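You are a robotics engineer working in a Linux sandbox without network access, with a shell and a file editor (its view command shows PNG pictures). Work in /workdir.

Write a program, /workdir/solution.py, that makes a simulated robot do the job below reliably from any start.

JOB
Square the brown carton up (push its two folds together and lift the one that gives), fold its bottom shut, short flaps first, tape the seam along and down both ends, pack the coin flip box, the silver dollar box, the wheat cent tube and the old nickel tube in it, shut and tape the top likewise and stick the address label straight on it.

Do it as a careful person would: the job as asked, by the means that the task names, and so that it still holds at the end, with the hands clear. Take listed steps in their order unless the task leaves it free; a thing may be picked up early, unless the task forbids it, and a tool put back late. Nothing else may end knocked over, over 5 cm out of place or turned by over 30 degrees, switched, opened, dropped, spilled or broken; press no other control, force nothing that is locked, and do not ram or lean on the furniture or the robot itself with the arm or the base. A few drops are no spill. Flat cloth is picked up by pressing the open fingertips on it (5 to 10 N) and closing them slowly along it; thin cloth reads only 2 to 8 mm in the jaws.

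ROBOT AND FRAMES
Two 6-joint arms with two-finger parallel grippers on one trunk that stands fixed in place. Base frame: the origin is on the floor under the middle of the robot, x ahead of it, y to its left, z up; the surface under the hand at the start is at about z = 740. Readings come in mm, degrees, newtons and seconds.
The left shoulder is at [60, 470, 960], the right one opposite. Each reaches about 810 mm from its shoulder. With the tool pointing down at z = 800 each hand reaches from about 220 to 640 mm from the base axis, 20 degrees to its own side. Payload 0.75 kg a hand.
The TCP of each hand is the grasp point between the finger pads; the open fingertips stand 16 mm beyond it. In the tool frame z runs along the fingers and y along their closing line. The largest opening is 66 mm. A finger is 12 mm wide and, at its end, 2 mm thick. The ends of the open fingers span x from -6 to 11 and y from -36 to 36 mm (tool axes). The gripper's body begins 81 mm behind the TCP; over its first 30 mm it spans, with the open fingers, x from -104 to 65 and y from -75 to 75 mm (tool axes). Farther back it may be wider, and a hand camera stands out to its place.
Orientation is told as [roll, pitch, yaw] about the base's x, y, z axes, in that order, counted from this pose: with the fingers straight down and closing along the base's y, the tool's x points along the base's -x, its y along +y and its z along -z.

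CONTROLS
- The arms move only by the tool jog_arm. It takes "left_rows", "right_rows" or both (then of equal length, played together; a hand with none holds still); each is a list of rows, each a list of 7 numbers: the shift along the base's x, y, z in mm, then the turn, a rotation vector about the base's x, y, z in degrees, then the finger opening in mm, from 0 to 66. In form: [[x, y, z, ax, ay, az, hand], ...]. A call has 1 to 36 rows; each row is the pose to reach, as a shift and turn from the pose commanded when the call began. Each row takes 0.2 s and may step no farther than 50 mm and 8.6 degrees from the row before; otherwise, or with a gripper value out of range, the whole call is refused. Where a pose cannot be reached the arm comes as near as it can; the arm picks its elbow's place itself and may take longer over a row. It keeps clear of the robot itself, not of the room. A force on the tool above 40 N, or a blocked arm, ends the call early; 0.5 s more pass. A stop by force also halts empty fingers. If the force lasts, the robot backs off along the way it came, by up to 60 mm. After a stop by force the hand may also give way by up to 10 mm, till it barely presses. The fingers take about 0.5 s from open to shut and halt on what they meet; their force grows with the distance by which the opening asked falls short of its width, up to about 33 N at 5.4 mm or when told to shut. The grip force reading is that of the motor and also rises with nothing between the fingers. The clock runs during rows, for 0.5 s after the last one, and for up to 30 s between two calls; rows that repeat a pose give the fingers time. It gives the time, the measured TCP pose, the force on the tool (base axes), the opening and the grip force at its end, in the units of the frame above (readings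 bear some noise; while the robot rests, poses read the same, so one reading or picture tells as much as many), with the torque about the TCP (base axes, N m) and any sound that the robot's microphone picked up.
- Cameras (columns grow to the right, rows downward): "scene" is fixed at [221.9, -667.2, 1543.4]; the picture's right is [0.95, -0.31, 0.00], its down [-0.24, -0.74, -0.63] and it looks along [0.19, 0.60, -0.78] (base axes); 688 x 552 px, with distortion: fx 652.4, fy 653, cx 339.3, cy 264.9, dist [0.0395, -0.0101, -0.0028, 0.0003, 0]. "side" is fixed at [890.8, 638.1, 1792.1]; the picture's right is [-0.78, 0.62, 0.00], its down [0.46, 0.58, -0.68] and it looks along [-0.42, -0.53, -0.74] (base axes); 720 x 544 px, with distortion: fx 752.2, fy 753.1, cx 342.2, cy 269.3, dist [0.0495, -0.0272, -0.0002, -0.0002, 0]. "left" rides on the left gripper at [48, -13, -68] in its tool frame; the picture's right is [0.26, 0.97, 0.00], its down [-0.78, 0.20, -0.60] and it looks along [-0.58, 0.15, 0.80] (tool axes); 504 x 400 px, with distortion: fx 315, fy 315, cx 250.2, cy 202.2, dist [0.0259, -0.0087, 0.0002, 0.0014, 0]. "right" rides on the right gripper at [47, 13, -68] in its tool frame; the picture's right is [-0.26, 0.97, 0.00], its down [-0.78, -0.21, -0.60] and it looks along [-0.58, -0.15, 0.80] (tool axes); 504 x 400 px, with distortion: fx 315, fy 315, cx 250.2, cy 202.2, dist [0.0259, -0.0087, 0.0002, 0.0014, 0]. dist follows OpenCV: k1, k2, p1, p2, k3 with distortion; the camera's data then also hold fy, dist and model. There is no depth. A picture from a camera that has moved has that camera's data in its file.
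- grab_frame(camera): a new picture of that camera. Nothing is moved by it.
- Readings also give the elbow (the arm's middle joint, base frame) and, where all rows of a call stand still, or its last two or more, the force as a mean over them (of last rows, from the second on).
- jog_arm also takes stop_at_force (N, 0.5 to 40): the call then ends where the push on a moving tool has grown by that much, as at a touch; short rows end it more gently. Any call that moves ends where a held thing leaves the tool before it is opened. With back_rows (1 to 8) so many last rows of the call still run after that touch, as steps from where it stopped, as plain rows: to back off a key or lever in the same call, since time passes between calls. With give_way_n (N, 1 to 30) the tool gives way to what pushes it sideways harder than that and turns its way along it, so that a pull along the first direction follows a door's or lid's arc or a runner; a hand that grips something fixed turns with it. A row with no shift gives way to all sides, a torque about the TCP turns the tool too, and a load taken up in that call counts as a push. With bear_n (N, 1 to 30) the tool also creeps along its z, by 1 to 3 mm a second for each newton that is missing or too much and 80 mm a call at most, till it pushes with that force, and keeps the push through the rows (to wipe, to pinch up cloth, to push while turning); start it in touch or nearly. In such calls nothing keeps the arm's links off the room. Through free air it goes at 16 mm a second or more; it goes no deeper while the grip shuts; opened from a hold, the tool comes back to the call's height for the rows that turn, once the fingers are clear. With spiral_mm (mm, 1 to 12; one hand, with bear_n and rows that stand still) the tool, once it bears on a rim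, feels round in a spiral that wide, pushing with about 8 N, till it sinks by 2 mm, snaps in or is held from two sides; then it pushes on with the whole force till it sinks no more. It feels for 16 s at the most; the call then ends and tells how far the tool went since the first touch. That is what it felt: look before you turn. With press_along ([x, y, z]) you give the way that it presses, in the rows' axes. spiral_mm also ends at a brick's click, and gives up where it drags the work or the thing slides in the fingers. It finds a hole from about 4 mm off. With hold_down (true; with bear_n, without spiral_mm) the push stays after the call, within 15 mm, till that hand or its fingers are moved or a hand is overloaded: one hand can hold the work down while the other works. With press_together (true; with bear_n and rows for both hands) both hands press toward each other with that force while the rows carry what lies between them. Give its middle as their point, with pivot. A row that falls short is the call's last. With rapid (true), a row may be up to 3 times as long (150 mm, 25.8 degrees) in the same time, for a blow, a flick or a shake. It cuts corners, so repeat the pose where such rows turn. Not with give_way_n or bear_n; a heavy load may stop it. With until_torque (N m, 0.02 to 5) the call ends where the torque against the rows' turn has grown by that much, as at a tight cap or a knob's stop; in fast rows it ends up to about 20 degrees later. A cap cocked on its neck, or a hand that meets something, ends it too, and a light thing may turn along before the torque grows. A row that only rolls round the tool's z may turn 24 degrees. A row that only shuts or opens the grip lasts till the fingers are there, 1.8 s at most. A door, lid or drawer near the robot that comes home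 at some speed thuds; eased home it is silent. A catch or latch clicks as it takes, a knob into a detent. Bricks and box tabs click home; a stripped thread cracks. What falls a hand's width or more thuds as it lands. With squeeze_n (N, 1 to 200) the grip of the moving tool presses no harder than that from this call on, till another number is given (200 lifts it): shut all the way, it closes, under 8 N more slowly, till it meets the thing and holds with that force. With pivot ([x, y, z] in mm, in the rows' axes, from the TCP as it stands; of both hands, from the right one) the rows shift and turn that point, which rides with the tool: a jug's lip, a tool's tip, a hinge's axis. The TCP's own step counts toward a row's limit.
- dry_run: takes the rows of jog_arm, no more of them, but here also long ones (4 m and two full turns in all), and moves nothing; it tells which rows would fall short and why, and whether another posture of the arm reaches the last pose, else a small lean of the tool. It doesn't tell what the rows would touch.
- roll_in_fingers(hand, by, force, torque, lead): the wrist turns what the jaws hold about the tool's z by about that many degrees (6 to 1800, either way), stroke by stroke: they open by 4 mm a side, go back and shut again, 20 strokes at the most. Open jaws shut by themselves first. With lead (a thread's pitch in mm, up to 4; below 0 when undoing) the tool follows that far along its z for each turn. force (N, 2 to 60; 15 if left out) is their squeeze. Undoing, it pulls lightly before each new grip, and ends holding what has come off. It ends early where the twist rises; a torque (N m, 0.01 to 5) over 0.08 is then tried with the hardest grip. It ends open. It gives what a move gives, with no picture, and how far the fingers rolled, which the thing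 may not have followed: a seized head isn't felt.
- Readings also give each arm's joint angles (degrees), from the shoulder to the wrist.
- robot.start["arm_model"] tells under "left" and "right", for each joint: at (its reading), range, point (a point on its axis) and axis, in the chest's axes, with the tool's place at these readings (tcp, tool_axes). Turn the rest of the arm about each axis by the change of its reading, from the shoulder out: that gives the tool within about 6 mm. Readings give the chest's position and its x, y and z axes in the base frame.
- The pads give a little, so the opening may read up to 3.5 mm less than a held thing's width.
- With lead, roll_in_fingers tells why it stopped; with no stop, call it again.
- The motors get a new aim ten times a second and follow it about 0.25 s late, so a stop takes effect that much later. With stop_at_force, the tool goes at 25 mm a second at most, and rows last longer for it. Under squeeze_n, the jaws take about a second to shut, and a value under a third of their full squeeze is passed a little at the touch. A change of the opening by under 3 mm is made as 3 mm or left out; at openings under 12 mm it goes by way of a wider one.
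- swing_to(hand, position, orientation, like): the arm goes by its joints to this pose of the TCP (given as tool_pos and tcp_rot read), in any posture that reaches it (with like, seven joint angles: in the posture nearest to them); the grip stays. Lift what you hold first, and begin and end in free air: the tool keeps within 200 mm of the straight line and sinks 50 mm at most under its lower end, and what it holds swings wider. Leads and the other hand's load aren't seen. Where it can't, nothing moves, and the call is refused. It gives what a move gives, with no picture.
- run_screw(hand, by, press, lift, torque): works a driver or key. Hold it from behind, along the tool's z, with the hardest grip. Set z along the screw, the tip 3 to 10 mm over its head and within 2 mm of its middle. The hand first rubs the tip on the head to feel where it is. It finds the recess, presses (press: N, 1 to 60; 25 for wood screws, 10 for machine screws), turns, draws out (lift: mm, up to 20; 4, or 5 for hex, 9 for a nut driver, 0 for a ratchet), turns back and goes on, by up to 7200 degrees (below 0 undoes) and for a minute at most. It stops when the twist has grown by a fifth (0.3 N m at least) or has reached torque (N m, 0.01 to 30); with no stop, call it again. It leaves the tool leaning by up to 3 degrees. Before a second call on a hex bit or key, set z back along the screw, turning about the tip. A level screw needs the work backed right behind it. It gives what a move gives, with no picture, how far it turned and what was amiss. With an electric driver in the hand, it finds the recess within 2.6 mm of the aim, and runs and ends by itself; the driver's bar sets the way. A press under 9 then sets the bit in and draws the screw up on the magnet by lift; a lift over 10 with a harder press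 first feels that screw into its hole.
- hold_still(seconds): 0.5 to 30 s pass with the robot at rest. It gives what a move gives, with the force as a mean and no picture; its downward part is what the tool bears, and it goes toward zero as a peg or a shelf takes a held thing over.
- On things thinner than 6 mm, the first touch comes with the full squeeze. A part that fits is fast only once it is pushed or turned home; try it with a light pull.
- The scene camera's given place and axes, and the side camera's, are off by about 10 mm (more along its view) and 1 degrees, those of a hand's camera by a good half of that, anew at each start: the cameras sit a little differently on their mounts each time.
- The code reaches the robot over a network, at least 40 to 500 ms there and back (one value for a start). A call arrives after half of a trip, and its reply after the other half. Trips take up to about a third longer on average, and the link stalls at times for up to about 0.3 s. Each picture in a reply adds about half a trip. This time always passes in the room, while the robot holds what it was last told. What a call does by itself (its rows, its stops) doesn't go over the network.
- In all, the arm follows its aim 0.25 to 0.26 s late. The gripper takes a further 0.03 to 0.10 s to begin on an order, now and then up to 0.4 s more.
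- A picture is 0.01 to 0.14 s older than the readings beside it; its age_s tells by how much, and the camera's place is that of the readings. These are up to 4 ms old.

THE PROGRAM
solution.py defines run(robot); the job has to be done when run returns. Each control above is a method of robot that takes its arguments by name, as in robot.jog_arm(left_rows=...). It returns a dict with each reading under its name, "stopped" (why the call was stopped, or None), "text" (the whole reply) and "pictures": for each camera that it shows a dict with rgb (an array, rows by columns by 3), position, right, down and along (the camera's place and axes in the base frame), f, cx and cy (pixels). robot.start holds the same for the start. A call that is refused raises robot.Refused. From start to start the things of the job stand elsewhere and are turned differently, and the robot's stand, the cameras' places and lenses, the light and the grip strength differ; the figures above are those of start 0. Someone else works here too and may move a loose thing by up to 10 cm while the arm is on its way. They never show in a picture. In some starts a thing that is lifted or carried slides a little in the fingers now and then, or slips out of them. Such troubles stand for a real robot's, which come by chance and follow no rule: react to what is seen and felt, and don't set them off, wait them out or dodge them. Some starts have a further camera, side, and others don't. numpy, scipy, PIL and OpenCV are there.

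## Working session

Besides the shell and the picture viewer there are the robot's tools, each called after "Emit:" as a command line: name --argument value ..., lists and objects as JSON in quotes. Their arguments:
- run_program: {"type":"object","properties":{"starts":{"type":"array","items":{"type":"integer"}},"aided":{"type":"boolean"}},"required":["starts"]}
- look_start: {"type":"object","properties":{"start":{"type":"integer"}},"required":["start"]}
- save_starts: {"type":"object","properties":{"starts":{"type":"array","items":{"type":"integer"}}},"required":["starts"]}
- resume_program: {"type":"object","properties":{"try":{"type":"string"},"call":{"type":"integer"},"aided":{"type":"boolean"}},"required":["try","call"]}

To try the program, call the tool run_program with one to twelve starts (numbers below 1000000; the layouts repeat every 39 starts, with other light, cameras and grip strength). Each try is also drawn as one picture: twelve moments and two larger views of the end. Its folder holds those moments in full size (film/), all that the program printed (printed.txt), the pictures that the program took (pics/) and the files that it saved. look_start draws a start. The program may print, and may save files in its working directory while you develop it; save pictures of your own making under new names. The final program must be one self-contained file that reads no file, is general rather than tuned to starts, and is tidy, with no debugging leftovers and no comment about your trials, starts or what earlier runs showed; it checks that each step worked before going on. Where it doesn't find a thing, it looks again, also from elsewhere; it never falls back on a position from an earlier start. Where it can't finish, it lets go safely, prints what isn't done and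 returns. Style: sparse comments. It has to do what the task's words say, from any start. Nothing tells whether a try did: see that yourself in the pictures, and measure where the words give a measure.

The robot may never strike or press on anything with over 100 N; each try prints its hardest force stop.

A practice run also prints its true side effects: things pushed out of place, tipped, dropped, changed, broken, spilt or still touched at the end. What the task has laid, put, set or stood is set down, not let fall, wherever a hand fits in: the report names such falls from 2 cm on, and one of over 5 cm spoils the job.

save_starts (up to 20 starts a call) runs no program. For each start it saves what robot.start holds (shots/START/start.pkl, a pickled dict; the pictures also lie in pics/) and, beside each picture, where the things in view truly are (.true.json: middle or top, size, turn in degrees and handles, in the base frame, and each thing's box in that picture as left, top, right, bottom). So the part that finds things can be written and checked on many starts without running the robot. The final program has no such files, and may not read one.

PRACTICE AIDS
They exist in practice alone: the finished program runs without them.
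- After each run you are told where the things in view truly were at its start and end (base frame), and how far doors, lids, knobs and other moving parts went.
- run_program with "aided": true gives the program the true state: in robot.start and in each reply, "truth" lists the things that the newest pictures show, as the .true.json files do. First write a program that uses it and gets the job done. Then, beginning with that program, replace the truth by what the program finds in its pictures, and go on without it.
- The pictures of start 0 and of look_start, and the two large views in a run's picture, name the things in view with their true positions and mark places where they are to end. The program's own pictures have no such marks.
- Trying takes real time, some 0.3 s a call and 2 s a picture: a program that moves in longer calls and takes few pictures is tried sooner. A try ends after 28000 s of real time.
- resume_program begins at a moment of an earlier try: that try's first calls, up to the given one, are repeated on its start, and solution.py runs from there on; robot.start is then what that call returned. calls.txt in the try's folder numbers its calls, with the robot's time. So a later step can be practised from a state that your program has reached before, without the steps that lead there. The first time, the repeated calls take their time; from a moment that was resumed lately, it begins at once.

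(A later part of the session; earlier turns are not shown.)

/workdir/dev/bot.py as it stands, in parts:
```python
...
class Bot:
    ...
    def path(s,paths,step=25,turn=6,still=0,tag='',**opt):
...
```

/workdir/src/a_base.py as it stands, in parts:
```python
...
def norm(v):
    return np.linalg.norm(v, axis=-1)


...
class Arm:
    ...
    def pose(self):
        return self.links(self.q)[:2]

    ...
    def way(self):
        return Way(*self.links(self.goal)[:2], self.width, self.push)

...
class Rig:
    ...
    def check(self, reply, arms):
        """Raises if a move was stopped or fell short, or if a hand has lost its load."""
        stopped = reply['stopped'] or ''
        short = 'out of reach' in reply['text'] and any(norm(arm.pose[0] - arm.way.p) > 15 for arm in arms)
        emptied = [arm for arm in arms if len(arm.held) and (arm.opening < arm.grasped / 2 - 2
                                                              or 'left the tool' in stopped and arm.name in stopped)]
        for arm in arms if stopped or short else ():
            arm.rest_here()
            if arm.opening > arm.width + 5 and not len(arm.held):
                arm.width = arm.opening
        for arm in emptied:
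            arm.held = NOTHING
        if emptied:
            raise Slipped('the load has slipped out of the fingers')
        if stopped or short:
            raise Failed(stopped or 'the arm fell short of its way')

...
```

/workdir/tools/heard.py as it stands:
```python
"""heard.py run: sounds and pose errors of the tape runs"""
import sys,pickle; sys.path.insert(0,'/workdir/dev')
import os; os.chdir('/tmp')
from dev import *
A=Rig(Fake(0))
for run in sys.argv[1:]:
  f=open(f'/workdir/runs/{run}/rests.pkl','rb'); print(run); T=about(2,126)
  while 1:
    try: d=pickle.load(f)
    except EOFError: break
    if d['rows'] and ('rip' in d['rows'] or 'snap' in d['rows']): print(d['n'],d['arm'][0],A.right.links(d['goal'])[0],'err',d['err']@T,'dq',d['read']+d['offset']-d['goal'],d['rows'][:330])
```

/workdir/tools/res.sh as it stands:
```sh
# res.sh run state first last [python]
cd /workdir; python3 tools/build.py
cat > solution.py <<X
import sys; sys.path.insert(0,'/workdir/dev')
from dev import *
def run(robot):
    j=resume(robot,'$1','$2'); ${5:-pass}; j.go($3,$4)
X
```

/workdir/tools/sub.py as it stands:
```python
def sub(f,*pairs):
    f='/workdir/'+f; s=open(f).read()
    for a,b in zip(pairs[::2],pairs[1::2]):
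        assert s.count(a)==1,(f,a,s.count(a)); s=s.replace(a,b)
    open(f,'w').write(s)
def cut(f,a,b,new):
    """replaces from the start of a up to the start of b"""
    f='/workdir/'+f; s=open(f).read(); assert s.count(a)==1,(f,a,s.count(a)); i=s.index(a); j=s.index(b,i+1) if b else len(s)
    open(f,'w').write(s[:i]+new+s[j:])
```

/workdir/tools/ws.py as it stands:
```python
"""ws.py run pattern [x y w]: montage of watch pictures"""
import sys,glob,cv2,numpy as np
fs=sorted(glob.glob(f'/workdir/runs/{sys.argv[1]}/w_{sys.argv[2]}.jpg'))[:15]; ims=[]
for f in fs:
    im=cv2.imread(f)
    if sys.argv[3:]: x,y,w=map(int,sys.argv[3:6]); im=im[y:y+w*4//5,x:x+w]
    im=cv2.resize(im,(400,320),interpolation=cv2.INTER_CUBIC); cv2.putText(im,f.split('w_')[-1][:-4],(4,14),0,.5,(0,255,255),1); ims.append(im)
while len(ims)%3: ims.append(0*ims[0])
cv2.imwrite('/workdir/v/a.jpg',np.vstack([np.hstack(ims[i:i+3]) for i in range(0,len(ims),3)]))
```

```bash
cd /workdir; sed 's/(\[.*//' runs/104_start74/out.txt | cut -c1-200; python3 tools/heard.py 104_start74; python3 tools/ws.py 104_start74 '*_side' 280 130 400
```

```text
#475 box [ 423.4 -147.5  124.7   88.    -0.4   62.9    0.1   -5.3] m23 true l-0(-2,-1,0) r64(3,1,0) n0(1,2,0) f-1(1,-2,0)
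#489 box [ 422.9 -148.2  124.8   87.2   62.8   61.9   -0.4   -4.6] m26 true l66(-1,-0,0) r64(4,1,0) n0(1,2,0) f-1(2,-2,0)
#499 box [ 424.4 -151.5  125.1   87.4   62.8   82.3   -0.6   -5.2] m28 true l65(-1,-1,0) r83(3,0,0) n0(-0,1,0) f-1(2,-2,0)
#509 box [ 423.4 -149.4  124.8   87.    82.4   83.3   -0.6   -3.9] m26 true l83(-1,-0,0) r83(3,1,0) n0(0,3,0) f-1(2,-2,0)
#527 Fl32 #528 Fl30 #529 Fl31 #531 Fl30 #534 box [ 426.3 -148.6  126.6   88.4   94.3   95.3   88.3   88.2] m27 true l90(1,-1,0) r90(4,2,0) n90(0,2,0) f90(5,-1,0)
#535 Fl29 #539 gun [ 388.7 -492.6   21.2] m42 err [7.7 3.4 1.2] 
#540 Fl29 #542 Fl29   grip r 21.9 10.0N   grip r 21.6 32.6N   gun in hand [-7.  44.2] 38.915092
   true gun tilt (90, 0)
SAVED p 550
#551 r [ 583.2 -361.7  938.5] w21.6 F[ 7.2 -2.5 -7.3] 
    leg 0 r err [ 1.2 -3.7 -1.6] dq [-0.7  0.   1.5  3.1 -0.7 -1.7] q [ -5.  28.  92.  67.  58. -62.]
#554 Fl30 #554 r [ 581.7 -358.3  938.5] w21.9 F[ 9.1 -5.1 -5.9] 
    leg 1 r err [-0.4 -0.2 -1.6] dq [-0.3 -0.2  1.8  3.3 -0.9 -2.5] q [ -5.  28.  93.  68.  58. -63.]
#557 r [ 581.4 -358.1  938.7] w21.6 F[ 9.5 -5.7 -5.6] 
    leg 2 r err [-0.6 -0.  -1.4] dq [-0.3 -0.2  1.8  3.3 -0.8 -2.6] q [ -5.  28.  93.  68.  58. -63.]
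#560 r [ 580.8 -355.   958.2] w21.9 F[ 4.3 -4.4 -8.3] 
    leg 3 r err [-1.3  3.  -1.9] dq [ 0.  -0.3  2.3  3.7 -1.3 -3.6] q [ -5.  26.  92.  66.  59. -61.]
#563 r [ 580.4 -351.8  978.3] w21.9 F[ 2.8 -1.4 -5.4] 
    leg 4 r err [-1.7  6.2  3.2] dq [ 0.2 -0.6  2.   3.8 -0.8 -0.6] q [ -5.  24.  90.  65.  61. -56.]
#566 r [ 578.3 -347.5  988.3] w21.9 F[ 2.6 -0.6 -7.4] 
    leg 5 r err [-3.7 10.5  1.2] dq [ 0.7 -0.7  2.5  3.9 -1.1 -0.7] q [ -4.  23.  90.  65.  61. -54.]
#569 r [ 574.9 -349.4 1003.6] w21.9 F[ 7.3 -1.2 -4.9] 
    leg 6 r err [-0.4 -0.3 -2.3] dq [-0.4 -0.2  2.1  3.5 -1.2 -1.3] q [ -4.  20.  90.  62.  60. -53.]
#572 r [ 554.5 -322.2 1017. ] w21.9 F[ 6.9 -0.7 -5.7] 
    leg 7 r err [-0.4 -0.6 -3.1] dq [-0.5 -0.2  2.1  3.9 -1.2 -1.6] q [  2.  14.  96.  58.  52. -52.]
#575 r [ 553.6 -321.8 1011. ] w21.9 F[ 0.9 -0.4 -1.9] 
    leg 8 r err [-1.3 -0.3  0.8] dq [-0.4 -0.7  2.   3.5 -1.2 -1.9] q [  2.  14.  97.  58.  51. -54.]
#578 r [ 553.8 -321.9 1003.2] w21.6 F[-1.8  1.1 -0.4] 
    leg 9 r err [-1.1 -0.4 -7. ] dq [-0.3 -0.   2.4  3.6 -1.6 -1.8] q [  2.  14.  97.  58.  51. -54.]
#581 r [ 518.3 -275.7 1007.4] w21.6 F[ 5.4  1.7 -2.3] 
    leg 10 r err [-3.   0.7 -8.1] dq [-0.3  0.1  2.3  4.2 -1.1 -2.2] q [ 10.   8. 104.  57.  43. -50.]
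#584 r [ 467.1 -207.6 1011.6] w21.6 F[ 6.1  2.  -0.8] 
    leg 11 r err [-3.  -0.  -7.3] dq [-0.2 -0.1  2.4  5.4 -1.6 -3.3] q [ 23.   2. 111.  52.  32. -40.]
 2153, in close
    unbroken = self.tape(not held)
  File "/workdir/dev/sol.py", line 2137, in tape
    unbroken = self.run_tape(grip, first_strip)
  File "/workdir/dev/sol.py", line 2108, in run_tape
    self.move(right, *first, step=6, turn=3, rest=2)
    ~~~~~~~~~^^^^^^^^^^^^^^^^^^^^^^^^^^^^^^^^^^^^^^^
  File "/workdir/dev/dev.py", line 41, in move
    super().move(arm,*ways,**k)
    ~~~~~~~~~~~~^^^^^^^^^^^^^^^
  File "/workdir/dev/sol.py", line 371, in move
    self.move_both({arm: ways}, **options)
    ~~~~~~~~~~~~~~^^^^^^^^^^^^^^^^^^^^^^^^
  File "/workdir/dev/slow.py", line 16, in move_both
    if stop: raise KeyError('enough')
             ^^^^^^^^^^^^^^^^^^^^^^^^
KeyError: 'enough'

doubts [] times {'jog_arm': [75.0, 202.0, 220.0, 126.0], 'grab_frame': [48.0, 42.0, 0.0, 0.0]}
104_start74
556 r [ 582.  -358.1  940.1] err [ 0.1  0.4 -1.6] dq [-0.3 -0.2  1.8  3.3 -0.9 -2.5] rip
562 r [ 582.  -358.1  960.1] err [ 3.2 -0.8 -1.9] dq [ 0.  -0.3  2.3  3.7 -1.3 -3.6] rip
565 r [ 582.  -358.1  975.1] err [ 6.  -2.3  3.2] dq [ 0.2 -0.6  2.   3.8 -0.8 -0.6] rip
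586 r [ 470.2 -207.6 1018.9] err [ 1.8  2.5 -7.3] dq [-0.2 -0.1  2.4  5.4 -1.6 -3.3] snap
```

View /workdir/v/a.jpg

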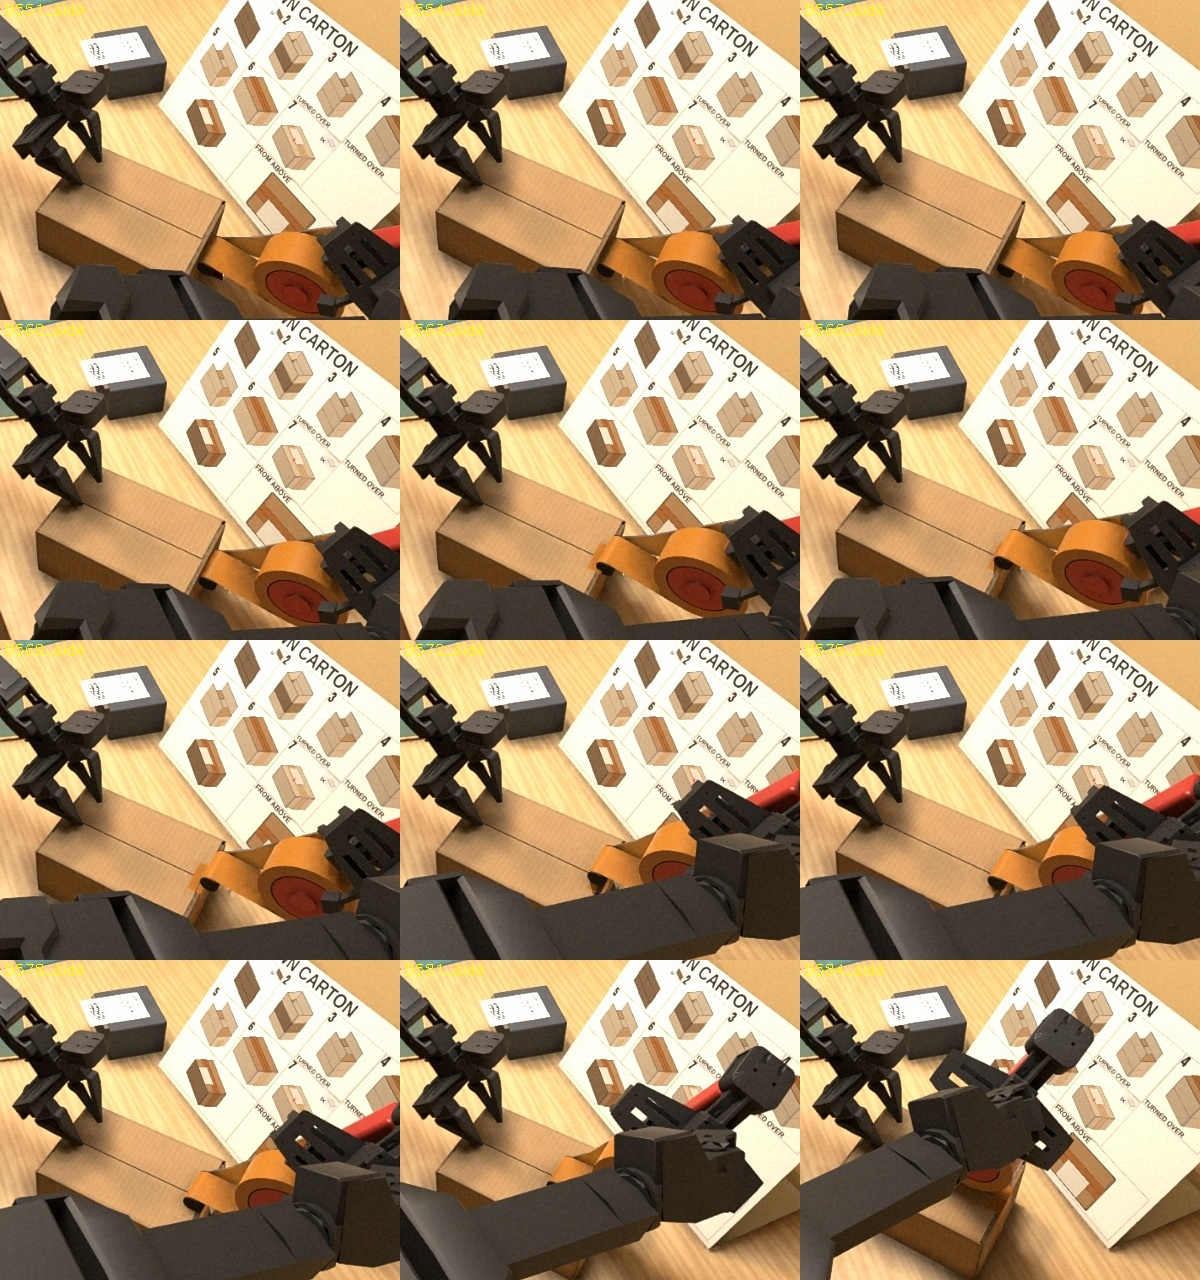

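```bash
cd /workdir; python3 tools/heard.py $(ls runs | grep '^100_') | cut -c1-150; grep -h "out of reach" runs/100_*/out.txt | cut -c1-220
```

```text
100_start100
100_start119
193 r [ 551.3 -344.  1085.1] err [-1.6  0.5 -5.2] dq [-0.2  0.4  0.2 -0.1  0.   0.3] rip, rip
194 r [ 483.6 -245.6 1091.7] err [ 1.9  0.1 -5.2] dq [0.1 0.4 0.3 0.3 0.1 0.3] rip, rip, rip
196 r [ 367.2  -76.4 1114.2] err [ 2.4  0.8 -1.6] dq [ 0.2  0.1 -0.   0.5  0.1  0.2] rip, rip, rip, rip
197 r [ 299.7   21.7 1025.9] err [1.3 1.6 2.4] dq [ 0.3 -0.2  0.  -0.1  0.2  2.2] rip
199 r [ 317.1   -3.5 1044.2] err [0.8 1.2 1.4] dq [ 0.2 -0.4  0.5 -0.4 -0.3  0.8] rip, snap
507 r [ 556.2 -348.3 1010.6] err [-0.2  1.  -4.2] dq [-0.1  0.3  0.2 -0.2  0.   0.6] rip, rip
508 r [ 483.  -253.9 1017.1] err [ 1.1  0.9 -3.6] dq [ 0.   0.3  0.1 -0.1  0.3  0.5] rip, rip, rip
510 r [ 357.4  -92.  1039.6] err [ 5.7  2.9 -6. ] dq [ 0.6  0.3  0.4  0.7 -0.2  1.4] rip, rip, rip, rip
511 r [284.6   1.8 951.6] err [2.2 2.1 0.6] dq [ 0.4 -0.1  0.2 -0.   0.1  2. ] rip
513 r [303.3 -22.2 969.7] err [ 0.5 -0.2  1.2] dq [ 0.1  0.1 -0.2 -0.1  0.3  0.5] rip, snap, rip, snap
100_start120
190 r [ 535.7 -337.  1086.5] err [-1.7  0.3 -2.7] dq [-0.2  0.4 -0.2 -0.2  0.3  1. ] rip, rip
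191 r [ 465.6 -240.2 1093.1] err [ 0.6 -0.4 -3.6] dq [ 0.1  0.3  0.2 -0.1 -0.1  1.1] rip, rip, rip
193 r [ 344.5  -73.2 1115.6] err [-0.1  0.1  0.8] dq [-0.2 -0.2  0.1  0.4 -0.4 -0.4] rip, rip, rip, rip
194 r [ 274.1   23.8 1026.8] err [-2.3 -1.2  2.6] dq [-0.2 -0.2  0.1 -0.4  0.1  2.1] rip
195 r [ 274.1   23.8 1016.8] err [-2.1 -1.1  1.9] dq [-0.2 -0.1 -0.  -0.4  0.2  2.2] rip
196 r [ 292.3   -1.3 1045.4] err [-0.3 -0.3  2.3] dq [-0.  -0.2  0.  -0.1 -0.1  0.6] snap
419 r [ 539.6 -344.1 1012.2] err [-1.7  0.7 -3.5] dq [-0.2  0.3  0.2  0.1 -0.1  0.5] rip, rip
420 r [ 466.8 -249.4 1018.9] err [ 1.2 -0.1 -3.8] dq [ 0.2  0.4  0.1 -0.1 -0.   1. ] rip, rip, rip
422 r [ 341.1  -86.  1041.3] err [ 4.3  2.1 -6.5] dq [ 0.2  0.4  0.3  1.1 -0.3  1. ] rip, rip, rip, rip
424 r [268.1   8.9 942.6] err [-2.2 -0.9  1.3] dq [-0.2 -0.1  0.1 -0.3  0.2  1.9] rip
425 r [287.  -15.6 971.2] err [1.1 0.1 0.6] dq [ 0.2  0.  -0.1 -0.2  0.1  0.5] snap
100_start52
181 r [ 535.5 -306.5 1087.6] err [ 0.2  0.8 -3.9] dq [ 0.   0.2  0.1 -0.4  0.3  0.7] rip, rip
182 r [ 466.5 -208.8 1094.3] err [ 1.5 -0.1 -5.1] dq [ 0.2  0.4  0.3 -0.  -0.   0.8] rip, rip, rip
184 r [ 347.1  -39.6 1116.7] err [ 2.1  0.5 -2. ] dq [ 0.1  0.   0.2  0.3 -0.3  0.3] rip, rip, rip, rip
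185 r [ 277.6   58.9 1027.5] err [1.9 0.6 2.5] dq [ 0.2  0.  -0.4 -0.2  0.2  2.3] rip
187 r [ 295.7   33.3 1046.4] err [1.3 1.7 1. ] dq [ 0.3 -0.1  0.1 -0.1  0.2  0.8] rip, snap
430 r [ 540.1 -319.7 1012.7] err [-0.   1.  -4.3] dq [ 0.   0.2  0.3 -0.4 -0.1  0.8] rip
431 r [ 468.5 -223.9 1019.3] err [ 0.5  1.2 -5.2] dq [-0.   0.4  0.1 -0.3  0.4  0.6] rip, rip, rip
433 r [ 344.9  -58.6 1041.7] err [ 4.7  2.3 -7.1] dq [ 0.3  0.3  0.4  1.2 -0.6  0.9] rip, rip, rip, rip
434 r [273.1  37.5 952.9] err [ 0.4  1.9 -1.2] dq [ 0.2 -0.   0.4 -0.1  0.1  2.3] rip
436 r [291.7  12.6 971.5] err [1.2 0.5 0.3] dq [ 0.1 -0.  -0.   0.  -0.   0.6] rip, snap, rip, snap
474 r [ 544.5 -325.3 1013.6] err [-1.3  0.9 -4.1] dq [-0.1  0.3  0.1 -0.2 -0.   0.8] rip, rip, rip
475 r [ 475.7 -227.5 1020.2] err [ 0.7  0.2 -4.5] dq [-0.   0.5  0.1  0.3  0.3  0.1] rip, rip, rip
477 r [ 356.8  -58.1 1042.7] err [ 3.1  2.2 -7.3] dq [ 0.1  0.3  0.4  1.3 -0.3  0.2] rip, rip, rip, rip
478 r [287.5  40.5 953.4] err [-2.1 -0.1  1.4] dq [-0.1 -0.  -0.1 -0.1  0.4  1.4] rip
480 r [305.5  14.9 972.3] err [0.9 0.8 1.4] dq [ 0.2 -0.2  0.3 -0.3 -0.1  0.8] snap
100_start56
206 r [ 459.3 -380.8 1088.7] err [-1.2  0.8 -3.7] dq [-0.2  0.2  0.3 -0.  -0.1  0.3] rip, rip
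207 r [ 404.  -274.7 1095.3] err [-0.2  0.2 -4. ] dq [-0.2  0.3  0.2  0.5  0.2 -0. ] rip, rip, rip, rip
209 r [ 307.9  -90.4 1117.8] err [ 1.8  0.9 -2.7] dq [ 0.1 -0.   0.3  0.5 -0.3  0.7] rip, rip, rip, rip
210 r [ 252.    17.  1028.1] err [3.3 2.7 2.2] dq [ 0.5 -0.4  0.3 -0.1 -0.1  2.4] rip
212 r [ 266.6  -11.1 1047.3] err [-0.4 -0.1  1.8] dq [ 0.1 -0.1  0.1 -0.5  0.1  0.7] rip, snap
100_start74
224 r [ 543.1 -298.8 1089.8] err [-20.2   4.8  -4.8] dq [-2.   0.5 -0.2 -1.1 -0.3 -2.5] rip
226 r [ 487.7 -267.2 1188.8] err [10.  -4.6 -6.6] dq [ 1.5  0.9 -0.4 -0.7  0.5  2.9] snap
228 l [  377.8 -1001.1   989.4] err [-12.5   1.8  44.6] dq [ 0.1 -1.4 -3.3 -0.3 -1.1  0.7] rip
287 r [ 537.9 -311.7 1089.2] err [-18.3   6.6  -4.8] dq [-2.   0.2  0.2 -1.  -0.2 -2.1] rip, rip
288 r [ 472.6 -211.5 1095.9] err [ 0.4  0.8 -5.2] dq [-0.   0.3  0.3 -0.   0.2  0.5] rip, rip, rip
290 r [ 358.9  -37.  1118.4] err [ 3.   1.8 -2.2] dq [0.3 0.  0.2 0.3 0.  0.7] rip, rip, rip, rip
291 r [ 292.6   64.7 1028.4] err [ 2.2  1.2 -0.6] dq [ 0.2  0.1  0.  -0.1  0.   2.2] rip
293 r [ 310.    38.1 1047.8] err [1.2 0.1 3.7] dq [ 0.2 -0.1 -0.4 -0.2  0.2  0.2] rip, snap
551 r [ 540.8 -306.4 1014.8] err [ 1.4  2.1 -7. ] dq [-0.3  0.   2.2  3.8 -1.  -2.3] rip, rip
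552 r [ 470.5 -209.6 1021.5] err [ 1.9  1.2 -7.1] dq [-0.1  0.1  2.2  6.4 -1.6 -4.3] snap
100_start77
100_start87
#243 TEXT right hand out of reach, approached as far as the arm can: row 1 (row 1: the arm can't take that pose from this posture; short by 0.0 mm and 3.0 degrees)
#354 TEXT right hand out of reach, approached as far as the arm can: row 1 (row 1: the arm can't take that pose from this posture; short by 0.0 mm and 3.0 degrees)
```

```bash
cd /workdir; python3 - <<'E'
import sys; sys.path.insert(0,'tools')
from sub import *
sub('src/a_base.py',"""        short = 'out of reach' in reply['text'] and any(norm(arm.pose[0] - arm.way.p) > 15 for arm in arms)
""","""        for arm in arms if 'out of reach' in reply['text'] else ():
            arm.in_step = False
        short = 'out of reach' in reply['text'] and any(norm(arm.pose[0] - arm.way.p) > 15 for arm in arms)
""")
E
sh tools/res.sh 100_start74 1 2 2 "from slow import slow; slow(j,lambda runs:len(j.right.held) and j.right in runs and len(runs[j.right])==12,('side','left'))"
```

```text
2359 lines
```

Emit:
resume_program --try "100_start74" --call 129 --aided true

```text
start 74: the program ran to its end; ended at 558 s after 131 calls; force stops 0; side effects: swap carton back bottom is still touched; swap carton front bottom is still touched; tape gun is still touched; picture: runs/105_start74/film.png
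truly, at the start (base frame, mm): brown carton middle [451.0, -81.0, 742.0], turned -84.0 degrees; coin flip box middle [325.0, 411.0, 768.0], turned 77.0 degrees; brown carton inside top [409.0, -86.0, 818.0], turned -84.0 degrees; silver dollar box middle [414.0, 390.0, 761.0], turned 77.0 degrees; wheat cent tube middle [334.0, 261.0, 762.0], turned 77.0 degrees; old nickel tube middle [348.0, 320.0, 762.0], turned 77.0 degrees; address label middle [576.0, 206.0, 815.0], turned -99.0 degrees; brown carton left bottom flap middle [365.0, -55.0, 748.0], turned to 0.0 degrees (shut 90.0, open 0.0); brown carton front bottom flap middle [365.0, -91.0, 742.0], turned to 0.0 degrees (shut 90.0, open 0.0); brown carton left wall middle [447.0, -46.0, 748.0], turned to 2.0 degrees (shut 90.0, open 0.0); brown carton left top flap middle [529.0, -37.0, 748.0], turned to 0.0 degrees (shut 90.0, open 0.0); brown carton front top flap middle [536.0, -71.0, 742.0], turned to 0.0 degrees (shut 90.0, open 0.0); brown carton back bottom flap middle [382.0, -240.0, 751.0], turned to 0.0 degrees (shut 90.0, open 0.0); goods board middle [353.0, 341.0, 744.0], turned 77.0 degrees; brown carton back wall middle [467.0, -230.0, 751.0], turned to 178.0 degrees (shut 90.0, open 0.0); brown carton right bottom flap middle [390.0, -274.0, 744.0], turned to -0.0 degrees (shut 90.0, open 0.0)
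truly, at the end (base frame, mm): brown carton middle [492.0, -93.0, 864.0], turned 124.0 degrees; coin flip box middle [325.0, 411.0, 768.0], turned 77.0 degrees; brown carton inside top [428.0, -136.0, 906.0], turned 124.0 degrees; silver dollar box middle [414.0, 390.0, 761.0], turned 77.0 degrees; wheat cent tube middle [334.0, 261.0, 762.0], turned 77.0 degrees; old nickel tube middle [348.0, 320.0, 762.0], turned 77.0 degrees; address label middle [576.0, 206.0, 815.0], turned -99.0 degrees; brown carton right bottom flap middle [384.0, -73.0, 908.0], turned to 90.3 degrees (shut 90.0, open 0.0); red tape gun middle [464.0, -207.0, 1041.0], turned 129.0 degrees; brown carton back bottom flap middle [393.0, -152.0, 912.0], turned to 90.3 degrees (shut 90.0, open 0.0); brown carton right wall middle [364.0, -41.0, 864.0], turned to 87.7 degrees (shut 90.0, open 0.0); brown carton front bottom flap middle [460.0, -114.0, 912.0], turned to 90.3 degrees (shut 90.0, open 0.0); brown carton back wall middle [361.0, -174.0, 864.0], turned to 92.3 degrees (shut 90.0, open 0.0); brown carton left bottom flap middle [469.0, -194.0, 908.0], turned to 90.4 degrees (shut 90.0, open 0.0); brown carton right top flap middle [364.0, -40.0, 781.0], turned to -0.0 degrees (shut 90.0, open 0.0); brown carton back top flap middle [361.0, -174.0, 778.0], turned to -0.7 degrees (shut 90.0, open 0.0)
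truly, parts that move: brown carton left bottom flap turns from 90 (shut) to 0 (open) degrees: 0 at the start, -1.6 to 155.4 on the way, 90.4 at the end; brown carton front bottom flap turns from 90 (shut) to 0 (open) degrees: 0 at the start, -1.6 to 90.3 on the way, 90.3 at the end; brown carton left wall turns from 90 (shut) to 0 (open) degrees: 2 at the start, 2 to 135 on the way, 87.6 at the end; brown carton left top flap turns from 90 (shut) to 0 (open) degrees: 0 at the start, 0 to 0 on the way, 0 at the end; brown carton front top flap turns from 90 (shut) to 0 (open) degrees: 0 at the start, 0 to 1.8 on the way, 1.7 at the end; brown carton back bottom flap turns from 90 (shut) to 0 (open) degrees: 0 at the start, -1.7 to 90.3 on the way, 90.3 at the end; brown carton back wall turns from 90 (shut) to 0 (open) degrees: 178 at the start, 45 to 178 on the way, 92.3 at the end; brown carton right bottom flap turns from 90 (shut) to 0 (open) degrees: -0 at the start, -1.4 to 156.9 on the way, 90.3 at the end
```

```bash
cd /workdir; sed 's/(\[.*//' runs/105_start74/out.txt | cut -c1-200 | head -42; python3 tools/heard.py 105_start74; python3 tools/ws.py 105_start74 '*_side' 420 250 240
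```

```text
#148 box [ 427.2 -139.6  127.1   93.    -2.2   63.    -2.7   -3.6] m24 true l-0(-1,-1,0) r65(2,2,0) n-1(-0,3,0) f0(1,-2,0)
#159 box [ 428.7 -137.7  126.2   92.8   63.2   63.    -2.5   -2.6] m25 true l66(-1,0,0) r64(2,3,0) n-1(0,3,0) f-0(1,-1,0)
#163 STOP stopped in row 6 (right hand): the held thing left the tool; the commanded pose is now the measured one
#170 box [ 435.  -147.8  126.3   92.6   62.6  102.    -2.4   -3.5] m26 true l65(-1,-0,0) r104(3,2,0) n-1(-0,3,0) f-0(2,-1,0)
#174 STOP stopped in row 8 (right hand): the held thing left the tool; the commanded pose is now the measured one
#181 box [ 428.3 -137.8  125.5   92.6   91.6   85.6   -2.3   -3.5] m25 true l92(-1,-0,0) r87(3,2,0) n-1(-0,3,0) f-0(1,-1,0)
#207 box [ 430.4 -137.7  125.4   93.5   90.7   89.8   87.6   88.2] m26 true l90(-3,-1,0) r90(1,2,0) n90(-1,3,0) f90(-1,-2,0)
#212 gun [ 385.3 -493.7   21. ] m34 err [5.3 2.3 1. ] 
  grip r 21.9 9.1N   grip r 21.6 31.4N   gun in hand [-8.9 45.7] 36.882076
   true gun tilt (90, 0)
SAVED p 224
#225 r [ 576.9 -355.7 1013.9] w21.6 F[ 7.9 -0.6 -4.4] 
    leg 0 r err [-0.2 -0.7 -1.7] dq [-0.   0.   0.1 -0.3 -0.1 -0.2] q [ -4.  20.  87.  59.  62. -49.]
#228 r [ 575.6 -348.8 1015.2] w21.6 F[ 7.7 -3.3 -4.2] 
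    leg 1 r err [-1.5  6.3 -0.4] dq [ 0.6  0.   0.2  0.3 -0.1 -0.7] q [ -4.  20.  88.  60.  63. -50.]
#231 r [ 575.3 -348.6 1015.3] w21.6 F[ 7.4 -3.8 -4.8] 
    leg 2 r err [-1.7  6.5 -0.3] dq [ 0.6  0.   0.2  0.4 -0.  -0.7] q [ -4.  20.  88.  60.  63. -50.]
#234 r [ 575.9 -347.1 1034.5] w21.6 F[ 3.9 -2.9 -7.7] 
    leg 3 r err [-1.1  8.  -1.1] dq [ 0.8  0.1  0.3  0.7 -0.3 -1.2] q [ -4.  19.  85.  59.  64. -47.]
#237 r [ 575.2 -343.8 1052.4] w21.6 F[ 2.3 -1.1 -6.1] 
    leg 4 r err [-1.8 11.2  1.8] dq [ 1.   0.2 -0.2  1.1  0.4  0.5] q [ -3.  19.  83.  58.  66. -43.]
#240 r [ 575.8 -343.6 1065. ] w21.6 F[ 2.1  1.3 -7.1] 
    leg 5 r err [-1.2 11.4  2.4] dq [ 1.1  0.1 -0.3  0.8  0.1  0.8] q [ -3.  18.  81.  57.  67. -41.]
#243 r [ 572.4 -345.  1082.1] w21.6 F[ 5.1 -1.6 -5.1] 
    leg 6 r err [2.  0.8 0.6] dq [ 0.   0.3 -0.3  0.4 -0.2 -0.3] q [ -3.  16.  81.  54.  66. -40.]
#246 r [ 551.  -318.  1092.4] w21.6 F[ 6.8 -0.2 -3.3] 
    leg 7 r err [ 0.5 -0.3 -3.5] dq [-0.1  0.3  0.2  0.3 -0.  -0.3] q [  3.  10.  86.  48.  60. -37.]
#249 r [ 550.3 -318.4 1085.8] w21.6 F[ 2.4  0.3 -1.2] 
    leg 8 r err [-0.3 -0.6 -0.1] dq [-0.1  0.  -0.1 -0.1  0.2 -0.2] q [  3.  10.  87.  48.  59. -39.]
#252 r [ 549.8 -320.3 1080.2] w21.6 F[-0.4 -0.6 -1.4] 
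    leg 9 r err [-0.7 -2.6 -5.6] dq [-0.2 -0.   0.8 -0.3 -0.4 -1.2] q [  3.  10.  88.  48.  58. -40.]
#255 r [ 531.5 -304.9 1090.9] w21.9 F[ 8.7 -7.9  2.2] 
    leg 10 r err [ 13.6 -33.1  -0.4] dq [-3.8 -0.1 -0.  -1.  -0.6 -5. ] q [  7.   4.  93.  42.  51. -38.]
#258 r [ 467.3 -201.9 1089.1] w21.9 F[6.6 0.7 1.1] 
    leg 11 r err [-0.7  0.  -5.6] dq [ 0.1  0.3  0.5 -0.1 -0.1  0.3] q [ 25.  -1.  99.  33.  42. -19.]
 2155, in close
    unbroken = self.tape(not held)
  File "/workdir/dev/sol.py", line 2139, in tape
    unbroken = self.run_tape(grip, first_strip)
  File "/workdir/dev/sol.py", line 2110, in run_tape
    self.move(right, *first, step=6, turn=3, rest=2)
    ~~~~~~~~~^^^^^^^^^^^^^^^^^^^^^^^^^^^^^^^^^^^^^^^
105_start74
230 r [ 577.  -355.  1015.6] err [ 5.9 -2.5 -0.4] dq [ 0.6  0.   0.2  0.3 -0.1 -0.7] rip
257 r [ 517.8 -271.8 1091.3] err [-34.8   8.4  -0.4] dq [-3.8 -0.1 -0.  -1.  -0.6 -5. ] rip
260 r [ 468.1 -201.9 1094.7] err [ 0.4  0.6 -5.6] dq [ 0.1  0.3  0.5 -0.1 -0.1  0.3] snap
```

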